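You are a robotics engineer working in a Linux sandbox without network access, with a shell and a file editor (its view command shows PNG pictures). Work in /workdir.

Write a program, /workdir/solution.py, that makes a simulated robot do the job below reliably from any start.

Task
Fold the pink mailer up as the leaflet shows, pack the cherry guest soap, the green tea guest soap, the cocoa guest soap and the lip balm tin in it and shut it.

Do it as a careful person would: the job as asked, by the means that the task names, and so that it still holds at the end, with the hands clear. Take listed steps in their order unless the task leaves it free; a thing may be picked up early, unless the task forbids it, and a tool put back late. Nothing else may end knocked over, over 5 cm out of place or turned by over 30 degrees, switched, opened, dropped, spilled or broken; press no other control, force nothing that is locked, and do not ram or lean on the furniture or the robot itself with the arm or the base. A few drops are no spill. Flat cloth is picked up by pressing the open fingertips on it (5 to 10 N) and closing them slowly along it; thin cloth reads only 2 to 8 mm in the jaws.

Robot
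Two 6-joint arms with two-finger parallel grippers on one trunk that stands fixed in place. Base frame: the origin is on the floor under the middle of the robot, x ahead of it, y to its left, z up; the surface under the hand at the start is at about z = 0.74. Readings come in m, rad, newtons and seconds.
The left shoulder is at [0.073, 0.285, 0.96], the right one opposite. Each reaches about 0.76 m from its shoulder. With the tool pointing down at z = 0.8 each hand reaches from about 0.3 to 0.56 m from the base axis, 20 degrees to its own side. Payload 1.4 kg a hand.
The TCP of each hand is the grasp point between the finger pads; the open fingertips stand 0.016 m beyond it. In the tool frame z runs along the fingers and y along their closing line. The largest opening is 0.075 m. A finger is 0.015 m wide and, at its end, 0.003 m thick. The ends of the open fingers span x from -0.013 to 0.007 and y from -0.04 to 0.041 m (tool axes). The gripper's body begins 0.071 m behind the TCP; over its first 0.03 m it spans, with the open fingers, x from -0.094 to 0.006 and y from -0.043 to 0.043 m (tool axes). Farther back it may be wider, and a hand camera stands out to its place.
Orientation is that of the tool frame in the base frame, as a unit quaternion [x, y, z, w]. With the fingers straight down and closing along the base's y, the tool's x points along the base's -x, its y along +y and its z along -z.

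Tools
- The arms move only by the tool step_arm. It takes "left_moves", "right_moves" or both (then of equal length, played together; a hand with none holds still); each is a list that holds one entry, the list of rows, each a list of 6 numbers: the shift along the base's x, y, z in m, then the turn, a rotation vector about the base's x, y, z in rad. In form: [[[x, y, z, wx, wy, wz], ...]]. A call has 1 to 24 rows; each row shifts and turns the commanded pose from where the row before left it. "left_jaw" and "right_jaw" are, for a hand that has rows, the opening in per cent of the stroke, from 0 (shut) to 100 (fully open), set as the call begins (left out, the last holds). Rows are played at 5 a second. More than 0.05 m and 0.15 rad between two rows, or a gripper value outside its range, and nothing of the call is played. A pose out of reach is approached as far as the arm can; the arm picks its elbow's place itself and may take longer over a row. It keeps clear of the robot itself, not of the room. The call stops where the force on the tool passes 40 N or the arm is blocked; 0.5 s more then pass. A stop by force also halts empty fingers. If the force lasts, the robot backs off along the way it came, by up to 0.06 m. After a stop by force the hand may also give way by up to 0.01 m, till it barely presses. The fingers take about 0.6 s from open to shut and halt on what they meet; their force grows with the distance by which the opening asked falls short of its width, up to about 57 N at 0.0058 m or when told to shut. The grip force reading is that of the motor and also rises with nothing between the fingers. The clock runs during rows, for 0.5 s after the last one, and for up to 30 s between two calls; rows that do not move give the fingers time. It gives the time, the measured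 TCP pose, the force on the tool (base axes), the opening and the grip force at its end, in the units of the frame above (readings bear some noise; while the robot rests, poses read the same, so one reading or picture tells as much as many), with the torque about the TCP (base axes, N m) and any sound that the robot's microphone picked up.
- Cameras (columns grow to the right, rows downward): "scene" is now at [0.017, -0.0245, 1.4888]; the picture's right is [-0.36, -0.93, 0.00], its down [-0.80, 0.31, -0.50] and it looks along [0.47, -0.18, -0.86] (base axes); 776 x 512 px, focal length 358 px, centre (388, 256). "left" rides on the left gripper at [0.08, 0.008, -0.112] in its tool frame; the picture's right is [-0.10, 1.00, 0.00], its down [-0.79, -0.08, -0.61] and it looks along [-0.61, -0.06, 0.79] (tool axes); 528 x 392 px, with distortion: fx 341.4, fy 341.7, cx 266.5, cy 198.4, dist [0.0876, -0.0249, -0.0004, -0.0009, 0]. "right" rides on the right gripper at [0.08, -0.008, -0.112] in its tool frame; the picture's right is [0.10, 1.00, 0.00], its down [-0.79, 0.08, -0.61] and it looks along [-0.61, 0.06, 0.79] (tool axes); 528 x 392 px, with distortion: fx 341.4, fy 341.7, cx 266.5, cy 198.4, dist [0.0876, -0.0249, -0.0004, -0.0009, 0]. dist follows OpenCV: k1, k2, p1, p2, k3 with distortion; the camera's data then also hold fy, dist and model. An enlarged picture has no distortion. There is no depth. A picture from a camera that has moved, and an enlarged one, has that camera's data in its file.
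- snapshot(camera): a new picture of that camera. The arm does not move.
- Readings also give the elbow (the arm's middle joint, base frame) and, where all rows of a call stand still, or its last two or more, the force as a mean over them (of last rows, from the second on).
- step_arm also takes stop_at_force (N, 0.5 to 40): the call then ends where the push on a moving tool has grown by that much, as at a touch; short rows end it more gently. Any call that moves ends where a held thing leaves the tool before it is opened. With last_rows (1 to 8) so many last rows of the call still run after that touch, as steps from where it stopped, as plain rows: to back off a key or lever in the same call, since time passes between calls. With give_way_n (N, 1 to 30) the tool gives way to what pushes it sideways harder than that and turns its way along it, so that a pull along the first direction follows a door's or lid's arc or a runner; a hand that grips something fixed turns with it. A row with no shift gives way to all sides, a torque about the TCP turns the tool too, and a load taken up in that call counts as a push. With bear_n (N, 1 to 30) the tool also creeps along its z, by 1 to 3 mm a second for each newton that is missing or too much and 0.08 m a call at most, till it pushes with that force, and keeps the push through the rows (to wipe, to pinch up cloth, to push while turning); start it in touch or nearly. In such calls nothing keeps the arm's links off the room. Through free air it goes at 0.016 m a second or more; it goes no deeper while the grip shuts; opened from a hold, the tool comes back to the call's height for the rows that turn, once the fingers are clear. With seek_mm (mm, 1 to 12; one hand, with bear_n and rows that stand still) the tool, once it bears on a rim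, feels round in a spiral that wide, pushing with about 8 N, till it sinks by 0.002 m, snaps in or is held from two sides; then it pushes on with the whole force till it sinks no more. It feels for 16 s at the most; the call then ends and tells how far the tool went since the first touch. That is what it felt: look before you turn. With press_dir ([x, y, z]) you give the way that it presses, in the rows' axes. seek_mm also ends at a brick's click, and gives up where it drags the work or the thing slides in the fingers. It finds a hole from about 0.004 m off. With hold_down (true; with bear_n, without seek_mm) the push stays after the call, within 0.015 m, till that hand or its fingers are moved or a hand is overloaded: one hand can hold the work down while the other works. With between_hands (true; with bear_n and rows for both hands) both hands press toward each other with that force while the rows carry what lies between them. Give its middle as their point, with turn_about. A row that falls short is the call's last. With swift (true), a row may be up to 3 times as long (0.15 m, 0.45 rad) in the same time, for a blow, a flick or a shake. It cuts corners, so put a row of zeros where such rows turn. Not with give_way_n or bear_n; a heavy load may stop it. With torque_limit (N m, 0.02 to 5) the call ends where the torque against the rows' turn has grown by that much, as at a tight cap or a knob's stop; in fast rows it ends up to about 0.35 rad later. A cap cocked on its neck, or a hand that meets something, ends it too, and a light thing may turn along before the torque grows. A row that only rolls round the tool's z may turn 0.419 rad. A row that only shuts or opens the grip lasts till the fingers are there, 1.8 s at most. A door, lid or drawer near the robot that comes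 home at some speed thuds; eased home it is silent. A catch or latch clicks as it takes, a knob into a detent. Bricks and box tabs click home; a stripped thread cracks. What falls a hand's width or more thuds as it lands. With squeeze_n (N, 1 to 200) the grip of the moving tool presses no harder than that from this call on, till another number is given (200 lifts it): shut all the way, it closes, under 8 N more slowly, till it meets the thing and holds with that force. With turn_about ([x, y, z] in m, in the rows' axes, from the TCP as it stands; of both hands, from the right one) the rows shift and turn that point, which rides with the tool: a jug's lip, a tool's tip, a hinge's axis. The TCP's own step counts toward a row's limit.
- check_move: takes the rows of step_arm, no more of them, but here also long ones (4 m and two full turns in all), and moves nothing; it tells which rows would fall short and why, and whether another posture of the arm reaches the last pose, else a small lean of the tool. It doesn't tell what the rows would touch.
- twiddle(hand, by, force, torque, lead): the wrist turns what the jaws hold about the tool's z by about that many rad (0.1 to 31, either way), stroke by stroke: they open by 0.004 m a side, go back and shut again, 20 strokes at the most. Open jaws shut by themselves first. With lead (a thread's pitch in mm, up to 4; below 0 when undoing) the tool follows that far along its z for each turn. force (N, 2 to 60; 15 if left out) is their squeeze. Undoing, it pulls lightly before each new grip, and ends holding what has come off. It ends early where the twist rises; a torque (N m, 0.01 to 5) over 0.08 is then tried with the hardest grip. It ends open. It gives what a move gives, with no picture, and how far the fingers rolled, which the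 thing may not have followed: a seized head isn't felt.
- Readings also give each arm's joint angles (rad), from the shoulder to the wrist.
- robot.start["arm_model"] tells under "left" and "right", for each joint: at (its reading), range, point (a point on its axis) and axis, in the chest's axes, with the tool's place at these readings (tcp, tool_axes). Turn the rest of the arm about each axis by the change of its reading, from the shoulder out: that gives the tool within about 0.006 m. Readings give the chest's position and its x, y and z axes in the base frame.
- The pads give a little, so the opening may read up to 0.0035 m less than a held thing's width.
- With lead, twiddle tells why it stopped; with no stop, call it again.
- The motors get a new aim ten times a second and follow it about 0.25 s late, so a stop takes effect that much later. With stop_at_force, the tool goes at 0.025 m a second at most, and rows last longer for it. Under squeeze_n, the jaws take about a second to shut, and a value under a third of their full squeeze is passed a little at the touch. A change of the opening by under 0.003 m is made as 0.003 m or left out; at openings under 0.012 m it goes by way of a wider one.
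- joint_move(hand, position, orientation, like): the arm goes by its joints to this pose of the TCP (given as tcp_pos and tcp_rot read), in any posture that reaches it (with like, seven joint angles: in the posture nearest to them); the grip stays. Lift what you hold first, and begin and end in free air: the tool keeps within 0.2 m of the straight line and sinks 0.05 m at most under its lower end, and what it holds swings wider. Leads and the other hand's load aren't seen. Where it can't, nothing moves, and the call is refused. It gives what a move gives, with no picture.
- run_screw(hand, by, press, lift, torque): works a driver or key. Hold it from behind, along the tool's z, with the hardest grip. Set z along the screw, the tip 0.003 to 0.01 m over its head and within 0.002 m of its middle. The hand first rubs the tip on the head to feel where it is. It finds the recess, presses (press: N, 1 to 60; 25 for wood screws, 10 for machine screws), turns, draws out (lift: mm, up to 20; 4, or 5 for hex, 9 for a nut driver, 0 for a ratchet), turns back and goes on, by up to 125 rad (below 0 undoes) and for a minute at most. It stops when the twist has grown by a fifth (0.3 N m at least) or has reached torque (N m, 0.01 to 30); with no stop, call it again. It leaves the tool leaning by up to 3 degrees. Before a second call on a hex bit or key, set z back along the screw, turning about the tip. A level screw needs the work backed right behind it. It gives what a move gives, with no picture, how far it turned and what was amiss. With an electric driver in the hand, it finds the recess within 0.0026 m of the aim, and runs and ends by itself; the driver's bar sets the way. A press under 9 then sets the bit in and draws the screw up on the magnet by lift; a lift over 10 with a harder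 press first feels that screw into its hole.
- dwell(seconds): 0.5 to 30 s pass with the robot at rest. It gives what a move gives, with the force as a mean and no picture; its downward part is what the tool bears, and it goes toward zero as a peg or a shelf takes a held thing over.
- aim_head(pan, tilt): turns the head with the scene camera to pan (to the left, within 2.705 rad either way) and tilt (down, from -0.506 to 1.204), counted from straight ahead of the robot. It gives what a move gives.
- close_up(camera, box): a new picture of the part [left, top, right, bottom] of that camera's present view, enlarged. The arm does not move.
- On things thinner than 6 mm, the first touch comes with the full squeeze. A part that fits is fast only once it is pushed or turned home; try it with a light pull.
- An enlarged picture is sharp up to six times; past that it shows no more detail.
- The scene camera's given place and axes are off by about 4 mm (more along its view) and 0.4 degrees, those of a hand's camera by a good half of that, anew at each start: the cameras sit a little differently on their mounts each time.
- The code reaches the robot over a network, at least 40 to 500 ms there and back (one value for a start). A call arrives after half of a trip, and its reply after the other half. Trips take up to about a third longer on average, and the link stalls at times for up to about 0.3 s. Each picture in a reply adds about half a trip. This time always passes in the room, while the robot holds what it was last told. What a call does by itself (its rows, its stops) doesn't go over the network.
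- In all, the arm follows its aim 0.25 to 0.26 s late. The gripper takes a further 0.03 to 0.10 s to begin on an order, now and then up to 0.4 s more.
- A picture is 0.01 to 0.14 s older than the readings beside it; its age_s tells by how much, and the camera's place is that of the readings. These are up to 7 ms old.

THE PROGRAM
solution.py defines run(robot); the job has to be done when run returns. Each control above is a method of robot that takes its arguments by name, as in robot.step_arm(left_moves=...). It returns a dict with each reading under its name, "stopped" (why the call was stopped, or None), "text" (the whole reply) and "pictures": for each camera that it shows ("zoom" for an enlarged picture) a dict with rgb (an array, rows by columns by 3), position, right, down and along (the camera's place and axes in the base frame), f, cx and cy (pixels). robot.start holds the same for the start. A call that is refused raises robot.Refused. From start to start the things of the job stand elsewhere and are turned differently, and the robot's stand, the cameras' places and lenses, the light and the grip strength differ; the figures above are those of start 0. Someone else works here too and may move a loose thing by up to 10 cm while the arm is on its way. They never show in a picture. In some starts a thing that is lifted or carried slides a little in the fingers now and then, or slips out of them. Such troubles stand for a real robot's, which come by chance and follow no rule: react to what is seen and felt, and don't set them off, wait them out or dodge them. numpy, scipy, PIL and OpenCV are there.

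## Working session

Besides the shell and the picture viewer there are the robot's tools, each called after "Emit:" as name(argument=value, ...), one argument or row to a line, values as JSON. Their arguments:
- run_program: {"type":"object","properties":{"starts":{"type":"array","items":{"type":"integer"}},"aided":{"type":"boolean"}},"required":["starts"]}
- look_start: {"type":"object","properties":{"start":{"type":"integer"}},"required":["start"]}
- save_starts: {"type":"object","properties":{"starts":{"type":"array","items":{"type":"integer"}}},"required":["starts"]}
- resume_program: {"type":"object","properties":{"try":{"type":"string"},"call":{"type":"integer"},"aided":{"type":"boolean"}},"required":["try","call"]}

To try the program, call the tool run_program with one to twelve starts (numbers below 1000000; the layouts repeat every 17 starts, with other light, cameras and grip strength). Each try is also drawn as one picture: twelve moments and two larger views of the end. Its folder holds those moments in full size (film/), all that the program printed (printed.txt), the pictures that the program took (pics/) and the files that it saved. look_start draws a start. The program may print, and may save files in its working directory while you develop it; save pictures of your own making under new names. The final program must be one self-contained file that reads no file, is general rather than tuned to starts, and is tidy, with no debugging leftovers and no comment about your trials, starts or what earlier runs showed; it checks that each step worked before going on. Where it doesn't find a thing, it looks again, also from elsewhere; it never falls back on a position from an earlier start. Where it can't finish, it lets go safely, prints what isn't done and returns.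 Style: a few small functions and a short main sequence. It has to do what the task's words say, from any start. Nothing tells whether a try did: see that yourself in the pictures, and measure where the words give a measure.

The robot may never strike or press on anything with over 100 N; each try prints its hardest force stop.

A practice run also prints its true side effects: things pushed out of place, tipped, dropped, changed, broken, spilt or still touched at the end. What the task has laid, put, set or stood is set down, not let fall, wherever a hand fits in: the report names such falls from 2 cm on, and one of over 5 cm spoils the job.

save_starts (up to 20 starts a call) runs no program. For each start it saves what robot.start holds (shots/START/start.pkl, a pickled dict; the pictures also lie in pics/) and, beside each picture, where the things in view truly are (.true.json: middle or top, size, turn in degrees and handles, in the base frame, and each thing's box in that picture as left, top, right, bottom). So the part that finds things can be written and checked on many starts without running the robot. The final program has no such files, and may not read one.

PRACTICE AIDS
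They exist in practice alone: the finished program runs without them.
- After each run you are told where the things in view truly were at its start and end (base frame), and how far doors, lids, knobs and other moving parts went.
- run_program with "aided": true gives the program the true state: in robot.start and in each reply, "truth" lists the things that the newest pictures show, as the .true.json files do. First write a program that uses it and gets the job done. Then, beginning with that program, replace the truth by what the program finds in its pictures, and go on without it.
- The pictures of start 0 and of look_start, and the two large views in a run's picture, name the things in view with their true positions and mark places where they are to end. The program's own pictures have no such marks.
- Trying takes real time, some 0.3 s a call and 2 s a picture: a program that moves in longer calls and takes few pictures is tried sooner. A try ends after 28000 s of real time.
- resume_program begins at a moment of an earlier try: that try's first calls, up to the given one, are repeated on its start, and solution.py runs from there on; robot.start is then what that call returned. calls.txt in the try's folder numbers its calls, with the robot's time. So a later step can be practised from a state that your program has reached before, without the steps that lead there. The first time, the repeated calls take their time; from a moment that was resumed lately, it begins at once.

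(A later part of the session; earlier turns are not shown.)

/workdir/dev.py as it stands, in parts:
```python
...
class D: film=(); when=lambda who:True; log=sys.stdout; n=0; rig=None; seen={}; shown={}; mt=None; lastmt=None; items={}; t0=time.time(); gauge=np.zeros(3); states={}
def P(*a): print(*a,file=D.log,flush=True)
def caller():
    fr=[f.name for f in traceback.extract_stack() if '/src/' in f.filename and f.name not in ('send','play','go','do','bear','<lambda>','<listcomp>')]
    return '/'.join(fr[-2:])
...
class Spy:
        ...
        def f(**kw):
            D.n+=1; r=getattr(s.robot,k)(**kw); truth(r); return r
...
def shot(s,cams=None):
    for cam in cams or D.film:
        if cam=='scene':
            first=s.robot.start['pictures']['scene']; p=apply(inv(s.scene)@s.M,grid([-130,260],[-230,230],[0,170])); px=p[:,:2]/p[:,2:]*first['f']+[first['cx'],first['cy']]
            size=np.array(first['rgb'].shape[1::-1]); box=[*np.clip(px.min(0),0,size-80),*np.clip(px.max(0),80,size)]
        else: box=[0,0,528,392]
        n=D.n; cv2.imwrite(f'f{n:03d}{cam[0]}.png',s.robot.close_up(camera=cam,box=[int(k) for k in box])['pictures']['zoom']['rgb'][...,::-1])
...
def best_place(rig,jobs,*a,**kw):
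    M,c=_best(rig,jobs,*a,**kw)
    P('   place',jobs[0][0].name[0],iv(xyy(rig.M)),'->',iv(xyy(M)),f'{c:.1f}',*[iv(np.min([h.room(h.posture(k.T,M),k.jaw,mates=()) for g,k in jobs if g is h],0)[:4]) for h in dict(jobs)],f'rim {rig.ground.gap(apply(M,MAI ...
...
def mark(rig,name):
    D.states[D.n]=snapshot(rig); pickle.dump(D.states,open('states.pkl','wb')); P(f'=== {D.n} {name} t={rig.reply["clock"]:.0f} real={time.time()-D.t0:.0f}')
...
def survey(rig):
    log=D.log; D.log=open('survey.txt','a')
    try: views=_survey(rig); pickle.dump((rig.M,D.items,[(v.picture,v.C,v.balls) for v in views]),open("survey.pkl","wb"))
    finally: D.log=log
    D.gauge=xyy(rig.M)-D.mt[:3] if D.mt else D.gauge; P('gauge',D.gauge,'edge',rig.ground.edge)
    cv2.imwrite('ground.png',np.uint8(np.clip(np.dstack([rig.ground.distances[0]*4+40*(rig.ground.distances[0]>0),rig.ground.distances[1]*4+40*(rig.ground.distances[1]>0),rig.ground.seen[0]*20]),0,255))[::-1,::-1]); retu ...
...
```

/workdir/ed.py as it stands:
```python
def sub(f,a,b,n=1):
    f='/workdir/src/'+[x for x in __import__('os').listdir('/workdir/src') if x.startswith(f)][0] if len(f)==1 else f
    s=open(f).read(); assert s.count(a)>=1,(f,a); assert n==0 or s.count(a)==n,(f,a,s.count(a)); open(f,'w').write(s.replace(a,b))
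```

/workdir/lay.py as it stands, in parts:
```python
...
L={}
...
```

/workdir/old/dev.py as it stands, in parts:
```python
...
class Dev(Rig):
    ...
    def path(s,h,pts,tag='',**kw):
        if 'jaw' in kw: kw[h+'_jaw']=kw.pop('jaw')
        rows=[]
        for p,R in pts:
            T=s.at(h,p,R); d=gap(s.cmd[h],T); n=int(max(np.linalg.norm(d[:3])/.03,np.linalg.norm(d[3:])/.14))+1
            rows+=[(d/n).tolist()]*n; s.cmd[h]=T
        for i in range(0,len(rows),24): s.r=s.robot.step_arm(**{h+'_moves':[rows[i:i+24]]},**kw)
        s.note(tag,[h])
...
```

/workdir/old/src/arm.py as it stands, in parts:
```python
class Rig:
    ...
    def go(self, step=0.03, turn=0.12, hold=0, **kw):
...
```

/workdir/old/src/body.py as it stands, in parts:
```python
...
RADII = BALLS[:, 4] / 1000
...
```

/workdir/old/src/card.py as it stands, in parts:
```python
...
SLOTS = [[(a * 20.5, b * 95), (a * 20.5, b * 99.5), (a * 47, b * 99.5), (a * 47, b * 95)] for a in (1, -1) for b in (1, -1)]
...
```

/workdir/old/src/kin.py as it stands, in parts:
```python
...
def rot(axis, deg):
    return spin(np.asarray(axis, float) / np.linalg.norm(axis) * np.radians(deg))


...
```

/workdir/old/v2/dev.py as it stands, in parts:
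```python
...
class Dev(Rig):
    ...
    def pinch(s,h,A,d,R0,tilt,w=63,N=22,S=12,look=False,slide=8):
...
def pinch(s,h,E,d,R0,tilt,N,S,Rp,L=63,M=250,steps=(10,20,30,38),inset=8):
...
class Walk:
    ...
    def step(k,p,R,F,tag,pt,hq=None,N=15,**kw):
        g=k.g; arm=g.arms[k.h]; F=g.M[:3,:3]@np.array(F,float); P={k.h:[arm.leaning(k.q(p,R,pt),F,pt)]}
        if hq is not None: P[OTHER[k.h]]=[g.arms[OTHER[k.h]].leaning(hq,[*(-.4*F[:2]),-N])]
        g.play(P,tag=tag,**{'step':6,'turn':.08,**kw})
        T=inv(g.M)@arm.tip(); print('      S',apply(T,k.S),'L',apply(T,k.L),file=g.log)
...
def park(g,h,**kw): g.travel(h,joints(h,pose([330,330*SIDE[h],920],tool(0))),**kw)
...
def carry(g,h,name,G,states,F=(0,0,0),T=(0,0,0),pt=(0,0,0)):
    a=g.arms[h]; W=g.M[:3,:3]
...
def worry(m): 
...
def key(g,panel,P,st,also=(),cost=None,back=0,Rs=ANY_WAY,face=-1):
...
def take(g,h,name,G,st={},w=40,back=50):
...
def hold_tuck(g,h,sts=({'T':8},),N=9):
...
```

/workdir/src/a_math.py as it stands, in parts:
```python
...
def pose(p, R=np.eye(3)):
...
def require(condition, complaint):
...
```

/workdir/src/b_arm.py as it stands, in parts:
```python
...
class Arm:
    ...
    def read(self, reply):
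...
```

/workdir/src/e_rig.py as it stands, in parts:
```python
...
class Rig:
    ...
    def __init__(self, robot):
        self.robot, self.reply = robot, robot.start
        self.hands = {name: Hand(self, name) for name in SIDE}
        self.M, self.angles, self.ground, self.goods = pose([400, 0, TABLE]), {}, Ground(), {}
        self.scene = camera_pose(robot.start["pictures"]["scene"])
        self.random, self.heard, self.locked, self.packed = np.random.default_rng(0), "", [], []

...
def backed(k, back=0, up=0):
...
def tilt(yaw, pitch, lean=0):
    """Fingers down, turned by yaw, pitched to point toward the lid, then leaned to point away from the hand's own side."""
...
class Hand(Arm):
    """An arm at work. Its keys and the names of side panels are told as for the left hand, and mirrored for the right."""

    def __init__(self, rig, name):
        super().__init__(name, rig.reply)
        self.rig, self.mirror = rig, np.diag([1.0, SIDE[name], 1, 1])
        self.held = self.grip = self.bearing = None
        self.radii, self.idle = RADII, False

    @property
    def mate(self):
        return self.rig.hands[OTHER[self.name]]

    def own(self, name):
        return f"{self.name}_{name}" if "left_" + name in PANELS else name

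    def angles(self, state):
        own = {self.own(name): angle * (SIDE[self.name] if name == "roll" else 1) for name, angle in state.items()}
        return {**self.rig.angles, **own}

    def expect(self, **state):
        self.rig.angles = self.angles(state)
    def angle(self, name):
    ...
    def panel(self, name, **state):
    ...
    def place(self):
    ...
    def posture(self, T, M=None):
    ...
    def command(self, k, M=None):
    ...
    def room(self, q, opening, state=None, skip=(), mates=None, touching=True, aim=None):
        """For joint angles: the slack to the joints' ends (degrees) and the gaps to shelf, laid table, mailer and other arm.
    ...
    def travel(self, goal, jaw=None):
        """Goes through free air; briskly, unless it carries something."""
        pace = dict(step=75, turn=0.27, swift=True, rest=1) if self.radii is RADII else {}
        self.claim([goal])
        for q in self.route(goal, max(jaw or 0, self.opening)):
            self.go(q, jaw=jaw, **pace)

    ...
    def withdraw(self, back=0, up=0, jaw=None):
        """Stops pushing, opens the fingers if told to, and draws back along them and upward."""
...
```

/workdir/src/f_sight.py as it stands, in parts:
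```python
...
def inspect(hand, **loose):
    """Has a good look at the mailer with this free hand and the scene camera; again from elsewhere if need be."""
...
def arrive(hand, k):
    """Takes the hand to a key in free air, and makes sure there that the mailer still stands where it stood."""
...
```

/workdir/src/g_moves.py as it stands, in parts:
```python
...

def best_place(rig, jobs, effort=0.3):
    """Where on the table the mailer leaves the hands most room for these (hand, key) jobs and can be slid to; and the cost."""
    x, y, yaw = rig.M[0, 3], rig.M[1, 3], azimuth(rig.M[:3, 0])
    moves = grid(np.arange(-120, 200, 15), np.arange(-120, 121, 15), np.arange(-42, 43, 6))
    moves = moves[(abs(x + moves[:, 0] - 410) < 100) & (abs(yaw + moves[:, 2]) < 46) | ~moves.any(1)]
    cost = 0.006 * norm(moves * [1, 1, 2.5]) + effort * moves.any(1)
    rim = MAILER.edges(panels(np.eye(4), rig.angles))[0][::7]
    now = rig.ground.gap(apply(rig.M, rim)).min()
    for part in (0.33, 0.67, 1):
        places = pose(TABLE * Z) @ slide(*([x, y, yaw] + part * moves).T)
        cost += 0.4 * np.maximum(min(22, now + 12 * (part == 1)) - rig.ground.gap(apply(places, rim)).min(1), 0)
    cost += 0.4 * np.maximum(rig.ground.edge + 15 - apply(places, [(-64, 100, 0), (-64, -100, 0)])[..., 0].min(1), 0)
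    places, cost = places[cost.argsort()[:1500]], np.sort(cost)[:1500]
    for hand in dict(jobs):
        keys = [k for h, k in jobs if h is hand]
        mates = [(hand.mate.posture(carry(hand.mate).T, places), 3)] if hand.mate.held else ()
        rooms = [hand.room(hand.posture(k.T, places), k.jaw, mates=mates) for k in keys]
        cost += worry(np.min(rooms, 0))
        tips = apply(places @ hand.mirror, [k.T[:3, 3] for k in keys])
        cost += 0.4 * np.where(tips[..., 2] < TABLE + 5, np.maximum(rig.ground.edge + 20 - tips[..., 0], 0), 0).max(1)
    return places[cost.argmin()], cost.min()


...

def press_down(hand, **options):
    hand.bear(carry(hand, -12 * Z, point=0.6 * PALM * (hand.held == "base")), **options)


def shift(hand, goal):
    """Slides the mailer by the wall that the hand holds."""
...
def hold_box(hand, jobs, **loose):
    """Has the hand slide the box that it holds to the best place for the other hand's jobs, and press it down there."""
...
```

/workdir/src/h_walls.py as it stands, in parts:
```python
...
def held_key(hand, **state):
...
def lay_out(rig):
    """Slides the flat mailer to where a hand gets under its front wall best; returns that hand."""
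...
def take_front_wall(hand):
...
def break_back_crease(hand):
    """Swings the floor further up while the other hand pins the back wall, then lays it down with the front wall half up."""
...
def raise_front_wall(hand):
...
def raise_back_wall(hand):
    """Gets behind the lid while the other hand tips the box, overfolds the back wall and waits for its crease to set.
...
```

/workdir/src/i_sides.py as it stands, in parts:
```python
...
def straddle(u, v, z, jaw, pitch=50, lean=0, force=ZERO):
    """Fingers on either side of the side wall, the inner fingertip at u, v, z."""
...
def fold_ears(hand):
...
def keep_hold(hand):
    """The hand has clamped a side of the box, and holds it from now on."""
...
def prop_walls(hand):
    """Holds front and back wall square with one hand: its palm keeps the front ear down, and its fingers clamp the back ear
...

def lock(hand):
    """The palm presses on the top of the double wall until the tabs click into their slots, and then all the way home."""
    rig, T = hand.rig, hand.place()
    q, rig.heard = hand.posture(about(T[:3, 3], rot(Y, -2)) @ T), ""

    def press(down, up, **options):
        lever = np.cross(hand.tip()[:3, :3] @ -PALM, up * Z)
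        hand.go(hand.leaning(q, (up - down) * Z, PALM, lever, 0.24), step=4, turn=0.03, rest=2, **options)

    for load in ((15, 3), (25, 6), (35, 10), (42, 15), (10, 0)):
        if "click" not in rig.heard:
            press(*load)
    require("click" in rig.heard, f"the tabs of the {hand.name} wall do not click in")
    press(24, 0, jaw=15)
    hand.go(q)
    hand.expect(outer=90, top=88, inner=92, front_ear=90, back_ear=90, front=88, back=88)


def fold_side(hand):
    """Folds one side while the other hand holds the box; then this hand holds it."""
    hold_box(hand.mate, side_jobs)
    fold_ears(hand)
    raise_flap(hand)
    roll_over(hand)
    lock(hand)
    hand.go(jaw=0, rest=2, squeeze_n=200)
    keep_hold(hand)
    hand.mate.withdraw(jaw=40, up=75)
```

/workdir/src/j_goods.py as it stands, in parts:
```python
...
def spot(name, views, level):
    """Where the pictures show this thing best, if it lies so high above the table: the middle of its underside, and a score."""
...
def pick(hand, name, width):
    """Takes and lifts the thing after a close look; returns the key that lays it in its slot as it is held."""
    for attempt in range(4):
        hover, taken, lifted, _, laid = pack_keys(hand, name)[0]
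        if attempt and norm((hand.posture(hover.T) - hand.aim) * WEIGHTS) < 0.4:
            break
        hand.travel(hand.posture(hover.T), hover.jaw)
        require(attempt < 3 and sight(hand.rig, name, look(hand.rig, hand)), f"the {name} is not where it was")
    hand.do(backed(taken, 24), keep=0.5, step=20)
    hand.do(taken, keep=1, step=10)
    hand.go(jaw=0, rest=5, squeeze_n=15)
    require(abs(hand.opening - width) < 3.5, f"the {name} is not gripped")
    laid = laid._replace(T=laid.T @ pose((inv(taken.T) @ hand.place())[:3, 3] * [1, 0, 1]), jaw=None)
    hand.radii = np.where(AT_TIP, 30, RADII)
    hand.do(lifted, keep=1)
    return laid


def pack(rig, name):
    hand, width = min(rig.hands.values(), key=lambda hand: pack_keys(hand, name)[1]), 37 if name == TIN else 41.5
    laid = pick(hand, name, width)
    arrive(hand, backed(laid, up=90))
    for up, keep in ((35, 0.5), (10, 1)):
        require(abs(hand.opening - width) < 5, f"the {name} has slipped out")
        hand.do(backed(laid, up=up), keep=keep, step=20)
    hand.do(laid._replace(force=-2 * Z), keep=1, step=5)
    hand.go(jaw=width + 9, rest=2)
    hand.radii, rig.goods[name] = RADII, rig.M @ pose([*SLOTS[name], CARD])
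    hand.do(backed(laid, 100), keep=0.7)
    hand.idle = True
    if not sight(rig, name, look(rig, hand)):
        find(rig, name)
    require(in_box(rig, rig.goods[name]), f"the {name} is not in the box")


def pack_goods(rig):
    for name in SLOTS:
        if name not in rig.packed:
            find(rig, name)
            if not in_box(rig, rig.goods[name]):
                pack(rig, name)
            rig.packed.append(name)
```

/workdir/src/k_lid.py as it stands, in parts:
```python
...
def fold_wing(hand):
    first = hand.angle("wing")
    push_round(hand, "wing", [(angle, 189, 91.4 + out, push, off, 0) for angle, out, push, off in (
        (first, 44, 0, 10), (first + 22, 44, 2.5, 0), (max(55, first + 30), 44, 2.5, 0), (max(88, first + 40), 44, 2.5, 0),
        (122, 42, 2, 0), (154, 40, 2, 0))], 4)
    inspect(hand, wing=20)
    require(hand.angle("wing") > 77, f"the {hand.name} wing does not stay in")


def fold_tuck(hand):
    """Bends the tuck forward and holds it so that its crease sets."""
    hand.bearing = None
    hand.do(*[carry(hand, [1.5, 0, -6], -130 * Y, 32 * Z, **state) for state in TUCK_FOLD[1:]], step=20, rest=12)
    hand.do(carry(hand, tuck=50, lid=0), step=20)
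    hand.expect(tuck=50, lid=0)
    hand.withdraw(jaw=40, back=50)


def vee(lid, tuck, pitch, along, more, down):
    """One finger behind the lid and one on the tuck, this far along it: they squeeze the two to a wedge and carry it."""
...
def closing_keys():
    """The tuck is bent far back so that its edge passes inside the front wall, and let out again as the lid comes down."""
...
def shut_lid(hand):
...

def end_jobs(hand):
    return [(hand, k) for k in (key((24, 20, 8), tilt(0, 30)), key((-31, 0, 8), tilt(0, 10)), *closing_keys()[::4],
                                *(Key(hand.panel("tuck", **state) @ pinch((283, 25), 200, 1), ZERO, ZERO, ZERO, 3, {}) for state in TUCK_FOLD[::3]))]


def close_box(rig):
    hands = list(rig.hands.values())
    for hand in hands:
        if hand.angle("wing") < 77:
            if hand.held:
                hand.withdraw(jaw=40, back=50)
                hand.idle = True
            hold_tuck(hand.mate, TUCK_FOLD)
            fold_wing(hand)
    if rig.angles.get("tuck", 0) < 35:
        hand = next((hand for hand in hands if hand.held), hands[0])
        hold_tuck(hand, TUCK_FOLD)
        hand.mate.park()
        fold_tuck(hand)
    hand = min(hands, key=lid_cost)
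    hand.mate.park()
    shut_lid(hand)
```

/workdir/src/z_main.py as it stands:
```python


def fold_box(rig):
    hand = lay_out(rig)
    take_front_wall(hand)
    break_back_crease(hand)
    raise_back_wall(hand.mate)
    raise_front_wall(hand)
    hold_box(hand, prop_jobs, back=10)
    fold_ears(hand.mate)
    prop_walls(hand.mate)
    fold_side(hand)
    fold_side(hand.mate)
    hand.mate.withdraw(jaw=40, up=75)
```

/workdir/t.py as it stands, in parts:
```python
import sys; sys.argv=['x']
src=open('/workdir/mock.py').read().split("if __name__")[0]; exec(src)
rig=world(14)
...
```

```bash
cd /workdir; cat dev.py mock.py mocksum.sh last.sh sum.sh solution.py ed.py
```

```text
import glob,pickle,os,copy,time,sys,traceback,inspect as _ins
for _f in sorted(glob.glob('/workdir/src/*.py')): exec(compile(open(_f).read(),_f,'exec'))
np.set_printoptions(precision=1,suppress=True,linewidth=220)
SN={'front':'F','back':'B','lid':'L','tuck':'T'}
for _h in SIDE:
    for _a,_b in (('outer','o'),('top','t'),('inner','i'),('front_ear','fe'),('back_ear','be'),('wing','w')): SN[f'{_h}_{_a}']=_h[0]+_b
def tname(n):
    n=n[12:].replace(' wall','').replace('lid wing','wing'); return 'tuck' if 'tuck' in n else n.replace(' ','_')
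def xyy(M): return np.array([M[0,3],M[1,3],azimuth(M[:3,0])])
def iv(v): return '['+' '.join(f'{x:.0f}' for x in v)+']'
class D: film=(); when=lambda who:True; log=sys.stdout; n=0; rig=None; seen={}; shown={}; mt=None; lastmt=None; items={}; t0=time.time(); gauge=np.zeros(3); states={}
def P(*a): print(*a,file=D.log,flush=True)
def caller():
    fr=[f.name for f in traceback.extract_stack() if '/src/' in f.filename and f.name not in ('send','play','go','do','bear','<lambda>','<listcomp>')]
    return '/'.join(fr[-2:])
def truth(r):
    for t in r.get('truth') or []:
        if t['name']=='pink mailer': D.mt=(round(t['centre'][0]*1e3),round(t['centre'][1]*1e3),round(t['yaw']+90),round(t['tilt']))
        elif 'now' in t: D.seen[tname(t['name'])]=t['now']
        elif ('soap' in t['name'] or 'tin' in t['name'] or 'board' in t['name']) and 'centre' in t and 'goal' not in t['name']: D.items[t['name']]=(*np.round(np.array(t['centre'])*1e3),t['yaw']+90,t['tilt'])
def changes():
    c={k:v for k,v in D.seen.items() if abs(v-D.shown.get(k,0))>1.4}; D.shown.update(c)
    o=' '.join(f'{SN.get(k,k)}={v:.0f}' for k,v in c.items())
    if D.mt and (D.lastmt is None or max(abs(np.array(D.mt)-D.lastmt))>1): o+=f' M{iv(D.mt)}'; D.lastmt=D.mt
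    for k,v in D.items.items():
        if k in D.shown and max(abs(np.array(v)-D.shown[k]))>3: o+=f' {k[:5]}{iv(v)}'; D.shown[k]=v
        D.shown.setdefault(k,v)
    return o
class Spy:
    def __init__(s,robot): s.robot,s.start,s.Refused=robot,robot.start,robot.Refused; truth(s.start)
    def __getattr__(s,k):
        def f(**kw):
            D.n+=1; r=getattr(s.robot,k)(**kw); truth(r); return r
        return f
_send=Rig.send
def shot(s,cams=None):
    for cam in cams or D.film:
        if cam=='scene':
            first=s.robot.start['pictures']['scene']; p=apply(inv(s.scene)@s.M,grid([-130,260],[-230,230],[0,170])); px=p[:,:2]/p[:,2:]*first['f']+[first['cx'],first['cy']]
            size=np.array(first['rgb'].shape[1::-1]); box=[*np.clip(px.min(0),0,size-80),*np.clip(px.max(0),80,size)]
        else: box=[0,0,528,392]
        n=D.n; cv2.imwrite(f'f{n:03d}{cam[0]}.png',s.robot.close_up(camera=cam,box=[int(k) for k in box])['pictures']['zoom']['rgb'][...,::-1])
def send(s,aims,**kw):
    r=_send(s,aims,**kw); c=changes(); who=caller()
    if 'travel' in who and not c and not r: return r
    if r and 'left the tool' not in r:
        P('   STOPPED',*[f'{h.name[0]} q{iv(np.degrees(h.q))} aim{iv(np.degrees(p[-1]))}' for h,p in aims.items()],[k for k in s.reply if ' ' in k and len(k)>20])
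        if 'reach' in r:
            h,p=next(iter(aims.items())); A,B=chain(h.name,np.array([h.q,p[-1]]))[6]@TCP
            P('   CHECK',s.robot.check_move(**{h.name+'_moves':[[(gap(A,B)/[1000,1000,1000,1,1,1]).tolist()]]})['text'][:400].replace('\n',' '))
    o=f'{D.n} {who} '
    for i,h in enumerate(aims):
        F=(h.push()@(s.M@h.mirror)[:3,:3])
        if i==0 or h.bearing is None: o+=f"{h.name[0]}{iv(h.place()[:3,3])}P{iv(F)}"+(f"w{h.opening:.1f}/{h.squeeze:.0f} " if 1<h.opening<72 else ' ')
    P(o+c+(f' STOP {r[:200]}' if r else '')+(f" [{s.reply['heard']}]" if s.reply.get('heard') else ''))
    lag=max(abs(h.aim-h.q).max() for h in s.hands.values())
    if lag>0.16: P(f'   LAG {lag:.2f}')
    if D.film and D.when(who): shot(s)
    return r
Rig.send=send
_track=track
def track(rig,views,loose={}):
    global fit
    f0=fit; res=[]
    def spyfit(*a): r=f0(*a); res.append(f'{r[2]}/{r[3]:.2f}'); return r
    fit=spyfit; before=xyy(rig.M)
    try: ok=_track(rig,views,loose)
    finally: fit=f0
    err=xyy(rig.M)-np.array(D.mt[:3])-D.gauge if D.mt else 0
    bad=' '.join(f'{SN[k]}{rig.angles.get(k,0):.0f}({v:.0f})' for k,v in D.seen.items() if abs(rig.angles.get(k,0)-v)>5 or k in loose)
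    P(f'{D.n} track {"" if ok else "FAIL"}',*res,'moved',iv(xyy(rig.M)-before),'err',err,bad,changes())
    pickle.dump((before,rig.M,rig.angles,dict(D.seen),D.mt,D.gauge,loose,[(v.picture,v.C,v.balls) for v in views]),open(f'track{D.n:03d}.pkl','wb'))
    return ok
_choose=Hand.choose
def ways(h,k):
    R=k.T[:3,:3]; return f"{np.degrees(np.arccos(-R[2,2])):.0f}>{azimuth(R[:,2]):.0f}"
def choose(s,keys,cost=0,**kw):
    r=_choose(s,keys,cost,**kw); m=np.min([s.room(s.posture(k.T),k.jaw,k.state,**kw) for k in r[0]],0)
    P(f'   choose {s.name[0]} {caller()} {r[2]:.1f}',ways(s,r[0][0]),iv(m)); return r
Hand.choose=choose
_sweep=sweep
def sweep(h,stages,*a,**kw):
    ks=_sweep(h,stages,*a,**kw); P('   sweep',h.name[0],*[ways(h,k) for k in ks],iv(np.min([h.room(h.posture(k.T),k.jaw,k.state,**kw) for k in ks],0))); return ks
_best=best_place
def best_place(rig,jobs,*a,**kw):
    M,c=_best(rig,jobs,*a,**kw)
    P('   place',jobs[0][0].name[0],iv(xyy(rig.M)),'->',iv(xyy(M)),f'{c:.1f}',*[iv(np.min([h.room(h.posture(k.T,M),k.jaw,mates=()) for g,k in jobs if g is h],0)[:4]) for h in dict(jobs)],f'rim {rig.ground.gap(apply(M,MAILER.edges(panels(np.eye(4),rig.angles))[0])).min():.0f}'); return M,c
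def snapshot(rig):
    return copy.deepcopy(({k:v for k,v in vars(rig).items() if k not in ('robot','reply','hands','ground')},vars(rig.ground),{n:{k:v for k,v in vars(h).items() if k not in ('rig','radii')} for n,h in rig.hands.items()},D.gauge))
def restore(rig,st):
    st[0].setdefault('goods',{})
    vars(rig).update(st[0]); vars(rig.ground).update(st[1]); D.gauge=st[3]
    for n,h in rig.hands.items(): vars(h).update(st[2][n]); h.read(rig.reply)
def mark(rig,name):
    D.states[D.n]=snapshot(rig); pickle.dump(D.states,open('states.pkl','wb')); P(f'=== {D.n} {name} t={rig.reply["clock"]:.0f} real={time.time()-D.t0:.0f}')
def marked(name):
    f=globals()[name]
    def g(a,*b,**kw):
        rig=a if isinstance(a,Rig) else a.rig; mark(rig,name+('' if a is rig else ' '+a.name)); return f(a,*b,**kw)
    globals()[name]=g
_survey=survey
def survey(rig):
    log=D.log; D.log=open('survey.txt','a')
    try: views=_survey(rig); pickle.dump((rig.M,D.items,[(v.picture,v.C,v.balls) for v in views]),open("survey.pkl","wb"))
    finally: D.log=log
    D.gauge=xyy(rig.M)-D.mt[:3] if D.mt else D.gauge; P('gauge',D.gauge,'edge',rig.ground.edge)
    cv2.imwrite('ground.png',np.uint8(np.clip(np.dstack([rig.ground.distances[0]*4+40*(rig.ground.distances[0]>0),rig.ground.distances[1]*4+40*(rig.ground.distances[1]>0),rig.ground.seen[0]*20]),0,255))[::-1,::-1]); return views
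for _n in 'survey lay_out take_front_wall break_back_crease raise_back_wall raise_front_wall hold_box fold_ear prop_walls raise_flap roll_over lock pack fold_wing fold_tuck shut_lid'.split():
    if _n in globals(): marked(_n)
def session(robot,steps,resume=None):
    D.log=open('log.txt','w'); spy=Spy(robot)
    if resume:
        f=f'/workdir/runs/{resume[0]}/start.pkl'
        spy.start={**robot.start,'pictures':pickle.load(open(f if os.path.exists(f) else f'/workdir/shots/{resume[0].split("start")[1]}/start.pkl','rb'))['pictures']}
    pickle.dump(spy.start,open('start.pkl','wb')); rig=D.rig=Rig(spy)
    if resume: D.n=resume[1]; restore(rig,pickle.load(open(f'/workdir/runs/{resume[0]}/states.pkl','rb'))[resume[1]])
    try:
        steps(rig); mark(rig,'END')
    except Exception as e:
        P('FAILED',repr(e),'' if isinstance(e,Trouble) else traceback.format_exc()[-900:],' '.join(f.name for f in traceback.extract_tb(e.__traceback__) if '/src/' in f.filename)); mark(rig,'FAILED')
exec(open('/workdir/dev.py').read())
from lay import L
class Mock:
    class Refused(Exception): pass
    def __init__(s,n):
        s.start=pickle.load(open(f'/workdir/shots/{n}/start.pkl','rb')); s.r=dict(s.start); s.r['stopped']=None
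        s.T={h:pose(s.r[h+'_tcp_pos'],Rotation.from_quat(s.r[h+'_tcp_rot']).as_matrix()) for h in SIDE}
    def step_arm(s,**kw):
        r=s.r=dict(s.r); k=3 if kw.get('swift') else 1; assert len({len(kw[h+'_moves'][0]) for h in SIDE if h+'_moves' in kw})==1
        for h in SIDE:
            if h+'_moves' not in kw: continue
            rows=np.array(kw[h+'_moves'][0]); assert len(rows)<=24 and norm(rows[:,:3]).max()<.05*k and norm(rows[:,3:]).max()<.15*k,rows
            for w in rows: s.T[h]=pose(s.T[h][:3,3]+w[:3],spin(w[3:])@s.T[h][:3,:3])
            r[h+'_tcp_pos']=s.T[h][:3,3]; r[h+'_tcp_rot']=Rotation.from_matrix(s.T[h][:3,:3]).as_quat()
            if h+'_jaw' in kw: r[h+'_width']=max(kw[h+'_jaw']*.00075,.009 if 'lock' in caller() or 'roll' in caller() else .002)
        r['clock']+=len(rows)*.2+.8; r['heard']='click' if 'lock' in caller() else None; return r
def world(n):
    os.makedirs('/tmp/off',exist_ok=True); os.chdir('/tmp/off')
    rig=Rig(Spy(Mock(n))); T=L[n]; t=T['pink mailer']; rig.M=pose([*np.array(t['centre'][:2])*1e3,740],rot(Z,t['yaw']+90))
    g=rig.ground; g.seen[:]=1; g.bare[:]=1; C=g.CELLS
    edge=MAILER.edges(panels(rig.M,{}))[0][:,0].min()-30; g.bare[:,C[...,0]<edge]=0
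    for a,b in (('cherry guest soap','green tea guest soap'),('cocoa guest soap','lip balm tin')):
        if a in T and b in T:
            B=pose((np.array(T[a]['centre'])+T[b]['centre'])*500,rot(Z,T[a]['yaw']+90)); p=apply(inv(B),C); g.bare[0][(abs(p[...,0])<103)&(abs(p[...,1])<43)]=0
    g.bare[:,(C[...,0]>rig.M[0,3]+300)&(C[...,1]>rig.M[1,3]+230)]=0; g.settle()
    rig.true={k:pose(np.array(v['centre'])*1e3,rot(Z,v['yaw']+90)) for k,v in T.items() if 'soap' in k or 'tin' in k}
    return rig
look=lambda *a,**k:None
def track(rig,v,loose={}):
    rig.reply['clock']+=.8
    if 'stand_lid' in caller() and loose.get('back')==5: rig.angles['back']=88
    return True
_lean=Arm.leaning
def leaning(s,q,*a,**k):
    r=_lean(s,q,*a,**k)
    if q.ndim>1: return r
    if (r<LOW).any() or (r>HIGH).any(): P('   ! leaned out of range',caller(),np.degrees(np.minimum(r-LOW,HIGH-r)))
    return q
Arm.leaning=leaning
def send(s,aims,**kw):
    r=_send(s,aims,**kw)
    for h,path in aims.items():
        m=h.room(np.array(path),h.opening).min(0)
        if (m<[3,8,3,2,10]).any(): P('   ! tight',h.name,caller(),iv(m))
    return r
Rig.send=send
def mark(rig,name): pass
if __name__=='__main__':
    quiet=len(sys.argv)>3
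    if quiet: Hand.choose=_choose; sweep=_sweep
    for n in map(int,sys.argv[1:]):
        rig=world(n); P('#####',n); t0=time.time()
        try:
            for h in rig.hands.values(): h.park()
            for step in MOCK if 'MOCK' in globals() else (fold_box,): step(rig)
        except Trouble as e: P('FAILED',e,' '.join(f.name for f in traceback.extract_tb(e.__traceback__)))
        P(f'   sim {rig.reply["clock"]:.0f} cpu {time.time()-t0:.1f}')
python3 mock.py "$@" 2>&1 | python3 -c "
import sys,re
out=[]
for l in sys.stdin:
    if l.startswith('#####'): print(' '.join(out)); out=[l.strip()[6:]+':']; drags=0
    elif 'place' in l:
        m=re.search(r'place (.) (\[.*?\]) -> (\[.*?\]) (\S+)',l); out.append(f'{m[1]}{float(m[4]):.0f}')
    elif '!' in l: out.append(re.sub(r'\s+',' ',l.strip())[2:70])
    elif 'FAILED' in l or 'Error' in l or 'File' in l: out.append(l.strip()[:200])
    elif ' sim ' in l: out.append(l.split()[1]+'s')
print(' '.join(out))
"
d=${D:-$(ls -d runs/* | sort | tail -1)}; echo $d; cut -c1-230 $d/log.txt; f=$(ls $d/f[0-9]*.png 2>/dev/null); [ -n "$f" ] && python3 mont.py m ${1:-3} ${2:-520} $f
# summary of a run number: stops, failures and last lines
for d in runs/$1_start*; do echo "## $d: $(grep -c . $d/log.txt) lines, $(grep '^===' $d/log.txt | tail -1)"; grep -E 'STOP|FAIL|CHECK|RETRY' $d/log.txt | grep -v 'left the tool' | cut -c1-${2:-200}; done
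exec(open('/workdir/dev.py').read())
def rbw(hand):
    rig, mate = hand.rig, hand.mate
    hold_box(mate, lid_jobs, back=15)
    first = hand.angle("back")
    outside, beneath, lifting, *keys, returning, clear = behind_lid(
        hand, 10, ((176, 90), 0, 12, dict(roll=18, lift=24, swing=9)),
        *((spot, push, off, dict(back=max(back, first + 18))) for spot, push, off, back in (
            ((172, 84), 0.5, 0, 42), ((165, 76), 1, 0, 62), ((158, 70), 1.5, 0, 80), ((154, 66), 2, 0, 100), ((154, 64), 2.5, 0, 120),
            ((152, 62), 3, 0, 142), ((160, 80), 0, 10, 110), ((170, 100), 0, 25, 84))))
    arrive(hand, backed(outside, 15))
    mate.bear(tipped(mate, front=38))
    hand.do(outside, beneath)
    press_down(mate, step=15)
    hand.expect(back=max(first + 12, 32))
    track(rig, [look(rig, hand), overview(rig)], {"back": 10})
    hand.do(lifting, keep=0.6, step=20)
    mark(rig,'lifted')
    last=lifting
    for k in keys[:3]:
        for T in between(last.T,k.T,2):
            hand.do(k._replace(T=T), step=20); shot(rig,['scene'])
        last=k
def steps(rig): rbw(rig.hands['right'])
def run(robot): session(robot, steps, resume=('139_start2',108))
def sub(f,a,b,n=1):
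    f='/workdir/src/'+[x for x in __import__('os').listdir('/workdir/src') if x.startswith(f)][0] if len(f)==1 else f
    s=open(f).read(); assert s.count(a)>=1,(f,a); assert n==0 or s.count(a)==n,(f,a,s.count(a)); open(f,'w').write(s.replace(a,b))
```

```bash
cd /workdir; cat > /tmp/e1.py <<'EOF'
import sys; sys.path.insert(0,'/workdir')
from ed import sub
sub('e','''self.random, self.heard, self.locked, self.packed = np.random.default_rng(0), "", [], []''','''self.random, self.heard, self.packed = np.random.default_rng(0), "", []''')
sub('e','''        self.held = self.grip = self.bearing = None
        self.radii, self.idle = RADII, False
''','''        self.held = self.grip = self.bearing = self.fetched = None
        self.idle = self.locked = False
''')
sub('e','''    def own(self, name):''','''    @property
    def radii(self):
        return np.where(AT_TIP, 30, RADII) if self.fetched else RADII

    def own(self, name):''')
sub('e','''if self.radii is RADII else {}''','''if not self.fetched else {}''')
sub('g','def best_place(rig, jobs, effort=0.3):','def best_place(rig, jobs, effort=0.3, together=True):')
sub('g','if hand.mate.held else ()','if together and hand.mate.held else ()')
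sub('i','''    lock(hand)
    hand.go(jaw=0, rest=2, squeeze_n=200)
    keep_hold(hand)
    hand.mate.withdraw(jaw=40, up=75)
''','''    lock(hand)
    clamp_side(hand)
    let_go(hand.mate)
''')
sub('i','''    hand.go(q)
''','''    hand.locked = True
    hand.go(q)
''')
sub('i','''def fold_side(hand):''','''def clamp_side(hand):
    hand.go(jaw=0, rest=2, squeeze_n=200)
    require(7 < hand.opening < 11, f"the {hand.name} hand does not hold its wall")
    keep_hold(hand)


def take_side(hand):
    k = straddle(42, 82, 24, 34)
    arrive(hand, backed(k, up=75))
    hand.do(k, keep=0.5, step=15)
    clamp_side(hand)


def fold_side(hand):''')
sub('g','''def press_down(hand, **options):''','''def let_go(hand):
    """Opens the fingers and takes them clear: upward off a side wall, else back along themselves."""
    astride = hand.held == "base"
    hand.withdraw(jaw=max(hand.opening, 40), back=0 if astride else 55, up=75 if astride else 0)
    hand.idle = True


def press_down(hand, **options):''')
sub('j','''    hand.radii = np.where(AT_TIP, 30, RADII)
''','''    hand.fetched = hand.command(lifted), hand.command(taken)
''')
sub('j','''hand.radii, rig.goods[name] = RADII, rig.M''','''hand.fetched, rig.goods[name] = None, rig.M''')
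sub('j','''def pack_goods(rig):''','''def put_back(hand):
    """Sets what the hand still carries down where it was taken."""
    above, down = hand.fetched
    if hand.opening > 30:
        hand.travel(above)
        hand.go(down, step=12)
    hand.fetched = None


def pack_goods(rig):''')
sub('k','''    hand.withdraw(jaw=40, back=50)


def vee''','''    let_go(hand)


def vee''')
sub('k','''                hand.withdraw(jaw=40, back=50)
                hand.idle = True
''','''                let_go(hand)
''')
sub('k','''def end_jobs(hand):
    return [(hand, k) for k in (key((24, 20, 8), tilt(0, 30)), key((-31, 0, 8), tilt(0, 10)), *closing_keys()[::4],
                                *(Key(hand.panel("tuck", **state) @ pinch((283, 25), 200, 1), ZERO, ZERO, ZERO, 3, {}) for state in TUCK_FOLD[::3]))]
''','''def end_jobs(closer):
    """What both hands do at the folded box, and what this one does to shut it."""
    def tuck(hand, state):
        return hand, Key(hand.panel("tuck", **state) @ pinch((283, 25), 205, -1), ZERO, ZERO, ZERO, 3, {})

    return [(hand, key((24, 20, 8), tilt(0, 30))) for hand in (closer, closer.mate)] + [(closer, k) for k in closing_keys()[::4]] + \\
           [tuck(closer, TUCK_FOLD[0]), tuck(closer, TUCK_FOLD[-1]), tuck(closer.mate, TUCK_FOLD[0])]
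''')
sub('k','''    hands = list(rig.hands.values())
    for hand in hands:
        if hand.angle("wing") < 77:
            if hand.held:
                let_go(hand)
            hold_tuck(hand.mate, TUCK_FOLD)
            fold_wing(hand)
    if rig.angles.get("tuck", 0) < 35:
        hand = next((hand for hand in hands if hand.held), hands[0])
        hold_tuck(hand, TUCK_FOLD)
        hand.mate.park()
        fold_tuck(hand)
    hand = min(hands, key=lid_cost)
    hand.mate.park()
    shut_lid(hand)
''','''    closer = min(rig.hands.values(), key=lid_cost)
    for hand in (closer, closer.mate):
        if hand.angle("wing") < 75:
            if hand.held:
                let_go(hand)
            hold_tuck(hand.mate, TUCK_FOLD if hand.mate is closer else TUCK_FOLD[:1])
            fold_wing(hand)
    if closer.mate.held:
        let_go(closer.mate)
    closer.mate.park()
    if closer.angle("tuck") < 35:
        hold_tuck(closer, TUCK_FOLD)
        fold_tuck(closer)
    shut_lid(closer)
''')
sub('k','''hand.angle("wing") > 77, f"the''','''hand.angle("wing") > 75, f"the''')
open('/workdir/src/z_main.py','w').write('''

def find_things(rig):
    views = survey(rig)
    rig.goods = {name: spot(name, views, BOARD)[0] for name in SLOTS}


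def hold_front(rig):
    """Gets a hand to hold the front wall: from above if it stands, else by prying it off the table."""
    if rig.angles.get("front", 0) > 38:
        hand = min(rig.hands.values(), key=lambda hand: worry(hand.room(hand.posture(held_key(hand).T), 3, mates=())))
        take(hand, "front", FRONT_GRIPS, ({}, dict(front=90)))
    else:
        hand = lay_out(rig)
        take_front_wall(hand)
        break_back_crease(hand)
    return hand


def stand_walls(rig):
    hand = next((hand for hand in rig.hands.values() if hand.held), None) or hold_front(rig)
    if hand.angle("back") < 55:
        raise_back_wall(hand.mate)
    raise_front_wall(hand)
    hold_box(hand, prop_jobs, back=10)
    fold_ears(hand.mate)
    prop_walls(hand.mate)


def set_box(hand):
    """Slides the folded box to where it is packed and shut best, lets go and sees that it holds together."""
    rig = hand.rig
    places = [best_place(rig, [*end_jobs(closer), (hand, carry(hand))], together=False) for closer in rig.hands.values()]
    hand.mate.park()
    shift(hand, min(places, key=lambda place: place[1])[0])
    let_go(hand)
    inspect(hand, left_outer=12, right_outer=12)
    for hand in rig.hands.values():
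        hand.locked = hand.angle("outer") > 78
    require(hand.locked and hand.mate.locked, "a side wall has come open")


def fold_box(rig):
    hands = list(rig.hands.values())
    if not any(hand.locked or hand.held == "base" for hand in hands):
        stand_walls(rig)
    for hand in sorted(hands, key=lambda hand: bool(hand.held)):
        if not hand.locked:
            if not hand.mate.held:
                take_side(hand.mate)
            if hand.held:
                let_go(hand)
            fold_side(hand)
    for hand in hands:
        if hand.held:
            set_box(hand)


def clear_hands(rig, keep_hold):
    """Brings the hands to rest; but one that holds the box well may go on holding it."""
    for hand in sorted(rig.hands.values(), key=lambda hand: bool(hand.held)):
        try:
            if hand.fetched:
                put_back(hand)
            if hand.held:
                press_down(hand, step=15)
            if not (keep_hold and hand.held and hand.opening > 0.8):
                if not hand.idle:
                    let_go(hand)
                hand.park()
        except Trouble as trouble:
            print(f"The {hand.name} hand is not clear: {trouble}.")


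def take_stock(rig):
    """Looks at how the mailer stands now, with every crease in doubt that is neither held nor locked."""
    loose = {"back": 25, "lid": 25, "tuck": 25, "left_wing": 25, "right_wing": 25}
    for hand in rig.hands.values():
        if not hand.locked:
            loose.update({hand.own(name): 30 for name in ("outer", "top", "inner", "front_ear", "back_ear")})
    if any(hand.locked or hand.held == "base" for hand in rig.hands.values()):
        del loose["back"]
    elif not any(hand.held for hand in rig.hands.values()):
        loose = {"front": 30, **loose}
    rig.angles.update(lift=0, swing=0, roll=0)
    inspect(next(hand for hand in rig.hands.values() if not hand.held), **loose)


def attempt(rig, step):
    """Tries a step until it has worked, each time from what is seen anew. Tells whether it has."""
    for count in range(5):
        try:
            if count and rig.goods:
                take_stock(rig)
            step(rig)
            return True
        except Trouble as trouble:
            print(f"Trouble: {trouble}.")
            clear_hands(rig, keep_hold=count < 3)
    return False


def run(robot):
    rig = Rig(robot)
    steps = [(find_things, "finding the mailer"), (fold_box, "folding it"), (pack_goods, "packing it"), (close_box, "shutting it")]
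    while steps and attempt(rig, steps[0][0]):
        steps.pop(0)
    clear_hands(rig, keep_hold=False)
    print("Not done: " + ", ".join(what for _, what in steps) + "." if steps else "The mailer is folded, packed and shut.")
''')
sub('/workdir/dev.py',"""def session(robot,steps,resume=None):""","""_run=run
def print(*a,file=None,flush=False):
    import builtins
    if file is None and D.log is not sys.stdout:
        e=sys.exc_info()[1]; P('RETRY',*a,' '.join(f.name for f in traceback.extract_tb(e.__traceback__) if '/src/' in f.filename) if e else '')
        if e: mark(D.rig,'TROUBLE'); shot(D.rig,['scene'])
        D.troubles=getattr(D,'troubles',0)+1
        if D.troubles>getattr(D,'most',3): raise RuntimeError('too many troubles')
    builtins.print(*a,file=file,flush=flush)
def whole(rig,first=0):
    steps=[find_things,fold_box,pack_goods,close_box][first:]
    while steps and attempt(rig,steps[0]): steps.pop(0)
    clear_hands(rig,False); P('LEFT',[s.__name__ for s in steps],{k:round(v) for k,v in D.seen.items()})
def session(robot,steps,resume=None):""")
sub('/workdir/dev.py',"""lock pack fold_wing""","""lock set_box take_stock pack fold_wing""")
sub('/workdir/dev.py',"""    for n,h in rig.hands.items(): vars(h).update(st[2][n]); h.read(rig.reply)""","""    for n,h in rig.hands.items(): vars(h).update(st[2][n]); h.read(rig.reply); h.aim=h.aim""")
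sub('/workdir/mock.py',"""            if h+'_jaw' in kw: r[h+'_width']=max(kw[h+'_jaw']*.00075,.009 if 'lock' in caller() or 'roll' in caller() else .002)""",
"""            if h+'_jaw' in kw: r[h+'_width']=max(kw[h+'_jaw']*.00075,.009 if 'lock' in caller() or 'roll' in caller() or 'clamp' in caller() else .039 if 'pick' in caller() else .002)""")
sub('/workdir/mock.py',"""    rig.true={k:pose(np.array(v['centre'])*1e3,rot(Z,v['yaw']+90)) for k,v in T.items() if 'soap' in k or 'tin' in k}
""","""    rig.goods={k.replace(' guest',''):pose([*np.array(v['centre'][:2])*1e3,748],rot(Z,v['yaw']+YAW)) for k,v in T.items() if k.replace(' guest','') in SLOTS}
    for k in SLOTS: rig.goods.setdefault(k,pose([400,-400 if SLOTS[k][1]<0 or k==TIN else 400,748]))
""")
sub('/workdir/mock.py',"""look=lambda""","""YAW=0
sight=lambda *a:True
look=lambda""")
sub('/workdir/mock.py',"else (fold_box,)","else (fold_box,pack_goods,close_box)")
EOF
python3 /tmp/e1.py; python3 - <<'EOF'
import sys; sys.path.insert(0,'/workdir')
from lay import L
for k,v in L[5].items():
    if 'soap' in k or 'tin' in k or 'board' in k: print(k,v)
EOF
cat gdata.py | head -30
```

```text
cherry guest soap {'name': 'cherry guest soap', 'centre': [0.338, 0.173, 0.757], 'size': [0.042, 0.062, 0.018], 'yaw': 7.0, 'tilt': 0, 'foot_top_z': [0.748, 0.766], 'box': [282, 263, 317, 282]}
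green tea guest soap {'name': 'green tea guest soap', 'centre': [0.326, 0.273, 0.757], 'size': [0.042, 0.062, 0.018], 'yaw': 7.0, 'tilt': 0, 'foot_top_z': [0.748, 0.766], 'box': [258, 252, 291, 270]}
cocoa guest soap {'name': 'cocoa guest soap', 'centre': [0.441, -0.498, 0.757], 'size': [0.042, 0.062, 0.018], 'yaw': 71.0, 'tilt': 0, 'foot_top_z': [0.748, 0.766], 'box': [581, 388, 650, 422]}
lip balm tin {'name': 'lip balm tin', 'centre': [0.346, -0.466, 0.757], 'size': [0.038, 0.038, 0.018], 'yaw': 71.0, 'tilt': 0, 'foot_top_z': [0.748, 0.766], 'box': [513, 397, 549, 427]}
sample board {'name': 'sample board', 'centre': [0.394, -0.482, 0.744], 'size': [0.08, 0.2, 0.008], 'yaw': 71.0, 'tilt': 0, 'foot_top_z': [0.74, 0.748], 'box': [476, 398, 673, 448]}
order board {'name': 'order board', 'centre': [0.332, 0.223, 0.744], 'size': [0.08, 0.2, 0.008], 'yaw': 7.0, 'tilt': 0, 'foot_top_z': [0.74, 0.748], 'box': [251, 261, 331, 291]}
exec(open('/workdir/dev.py').read())
from lay import L
def sets():
    """(label, views, true poses with the origin in the middle of the underside)"""
    for run in sorted(glob.glob('/workdir/runs/1[3-9][0-9]_start*/survey.pkl')):
        n=int(run.split('start')[1].split('/')[0])
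        M,items,vs=pickle.load(open(run,'rb')); t=L[n%17]['pink mailer']
        G=M@inv(pose([*np.array(t['centre'][:2])*1e3,740],rot(Z,t['yaw']+90)))
        yield run.split('/')[-2],[View(*v) for v in vs],{k:G@pose(np.array(v[:3])-9*Z,rot(Z,v[3])) for k,v in items.items() if 'board' not in k},M
```

```bash
cd /workdir; sed -i 's/^YAW=0/YAW=90/' mock.py; time bash mocksum.sh 0 1 2 3 4 5 6 7 8 > /tmp/m1.txt & cd /workdir; bash mocksum.sh 9 10 11 12 13 14 15 16 > /tmp/m2.txt; wait; cat /tmp/m1.txt /tmp/m2.txt
```

```text
0: l2 r20 l1 r22 r2 r5 l2 r1 l279 r11 tight right pick/travel [30 2 59 99 99] tight right arrive/travel [0 271 246 99 67] 528s
1: l2 r0 l1 l3 tight left stand_walls/prop_walls [43 129 21 99 10] r2 l0 l3 r3 tight left pack_goods/pack [46 7 49 99 99] tight left pack_goods/pack [48 4 54 99 99] tight right pack_goods/pack [49 -0 48 99 99] tight left close_box/fold_tuck [3 97 146 99 99] tight left close_box/fold_tuck [3 97 146 99 99] 502s
2: l2 r4 l2 r7 l1 r19 r1 r5 tight right stand_walls/prop_walls [34 95 21 99 10] l2 r0 l2 r2 tight left pack_goods/pack [34 -11 52 99 99] tight right pack_goods/pack [42 -5 50 99 99] 535s
3: l2 r23 l2 r19 l2 r22 l1 r22 r2 r3 l2 r1 l4 r7 tight left pack_goods/pack [52 -9 53 99 99] tight right pack_goods/pack [43 -8 48 99 99] 560s
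4: l2 r8 l0 r11 r1 r6 tight right stand_walls/prop_walls [35 119 21 99 10] tight left prop_walls/stand_lid [12 258 -5 99 99] l2 r1 l2 r2 tight left pack_goods/pack [36 -11 47 99 99] tight right pick/travel [21 2 59 99 99] 525s
5: l2 r8 l2 r12 l2 r24 l0 r42 r1 r3 tight right stand_walls/prop_walls [15 65 21 99 10] tight left prop_walls/stand_lid [24 244 -7 99 99] l2 r0 l4 r11 tight left pack_goods/pack [51 -7 48 99 99] tight left pack_goods/pack [55 -11 53 99 99] tight right pack_goods/pack [44 -14 48 99 99] 550s
6: l2 r26 l2 r24 l2 r24 l0 r24 r3 r6 l2 r1 l197 r12 558s
7: l2 r2 l2 r9 l1 r15 r1 r4 tight right stand_walls/prop_walls [28 92 21 99 10] l2 r0 l3 r2 tight left pick/travel [24 4 59 99 99] tight left pack_goods/pack [46 -2 55 99 99] tight right pack_goods/pack [39 -7 47 99 99] 527s
8: l2 r3 l2 r3 l2 r3 l1 r3 l0 r7 r1 r3 l2 r1 l3 r6 tight left pick/travel [5 -18 59 99 99] tight left pack/pick [5 -20 34 99 99] tight left pack/pick [6 -20 14 99 99] tight left pack/pick [6 -20 14 99 99] tight left pack/pick [9 -20 33 99 99] tight left pack_goods/pack [55 1 54 99 2] tight left pack_goods/pack [51 -11 53 99 99] tight right pack_goods/pack [42 -7 49 99 99] tight right arrive/travel [2 264 232 99 99] 565s

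9: l2 r2 l2 r2 l2 r2 l0 r3 r1 r3 l2 r0 l3 r5 tight left pack_goods/pack [48 -7 48 99 99] tight left pack_goods/pack [51 -4 53 99 99] tight right pack_goods/pack [43 -5 49 99 99] tight right close_box/fold_tuck [3 45 153 99 99] tight right close_box/fold_tuck [3 45 153 99 99] 567s
10: l0 r9 tight left hold_front/break_back_crease [29 193 141 99 6] tight right hold_front/break_back_crease [16 277 29 99 6] tight right break_back_crease/withdraw [13 276 29 99 -2] tight right park/travel [17 273 137 99 7] r1 r3 l2 r0 l4 r6 513s
11: l0 r2 r1 r3 tight right stand_walls/prop_walls [38 120 21 99 10] l2 r0 l2 r2 tight left pack_goods/pack [42 -4 52 99 99] tight right pick/travel [10 -18 59 99 99] tight right pack/pick [11 -20 34 99 99] tight right pack/pick [12 -17 14 99 99] tight right pack/pick [13 -8 14 99 99] tight right pack/pick [15 -4 33 99 99] 501s
12: l2 r3 l2 r5 l1 r8 r1 r3 tight right stand_walls/prop_walls [41 125 21 99 10] l2 r0 l2 r2 tight left pack_goods/pack [40 -9 52 99 99] tight right pack_goods/pack [42 -5 50 99 99] 535s
13: l2 r13 l2 r9 l0 r14 r1 r3 l2 r1 l60 r16 tight right arrive/travel [0 272 222 99 20] tight right close_box/fold_tuck [2 85 150 99 99] tight right close_box/fold_tuck [2 85 150 99 99] 546s
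14: l1 r2 l1 r2 l0 r2 r1 r3 tight right stand_walls/prop_walls [29 104 21 99 10] l2 r0 l3 r3 tight left pack_goods/pack [48 -10 47 99 99] tight left pack_goods/pack [48 -4 52 99 99] tight right close_box/fold_tuck [2 88 146 99 99] tight right close_box/fold_tuck [2 88 146 99 99] 543s
15: l2 r2 l2 r2 l0 l3 tight left stand_walls/prop_walls [51 130 21 99 10] r2 l0 l3 r3 tight left pack_goods/pack [42 -5 49 99 99] tight left pack_goods/pack [44 -6 54 99 99] tight right pack_goods/pack [52 1 53 99 99] tight left close_box/fold_tuck [2 45 153 99 99] tight left close_box/fold_tuck [2 45 153 99 99] 521s
16: l1 r4 l0 r5 r2 r3 l2 r0 l3 r3 tight left pack_goods/pack [56 29 54 99 3] 535s
real	4m1.241s
user	3m46.725s
sys	0m9.159s
```

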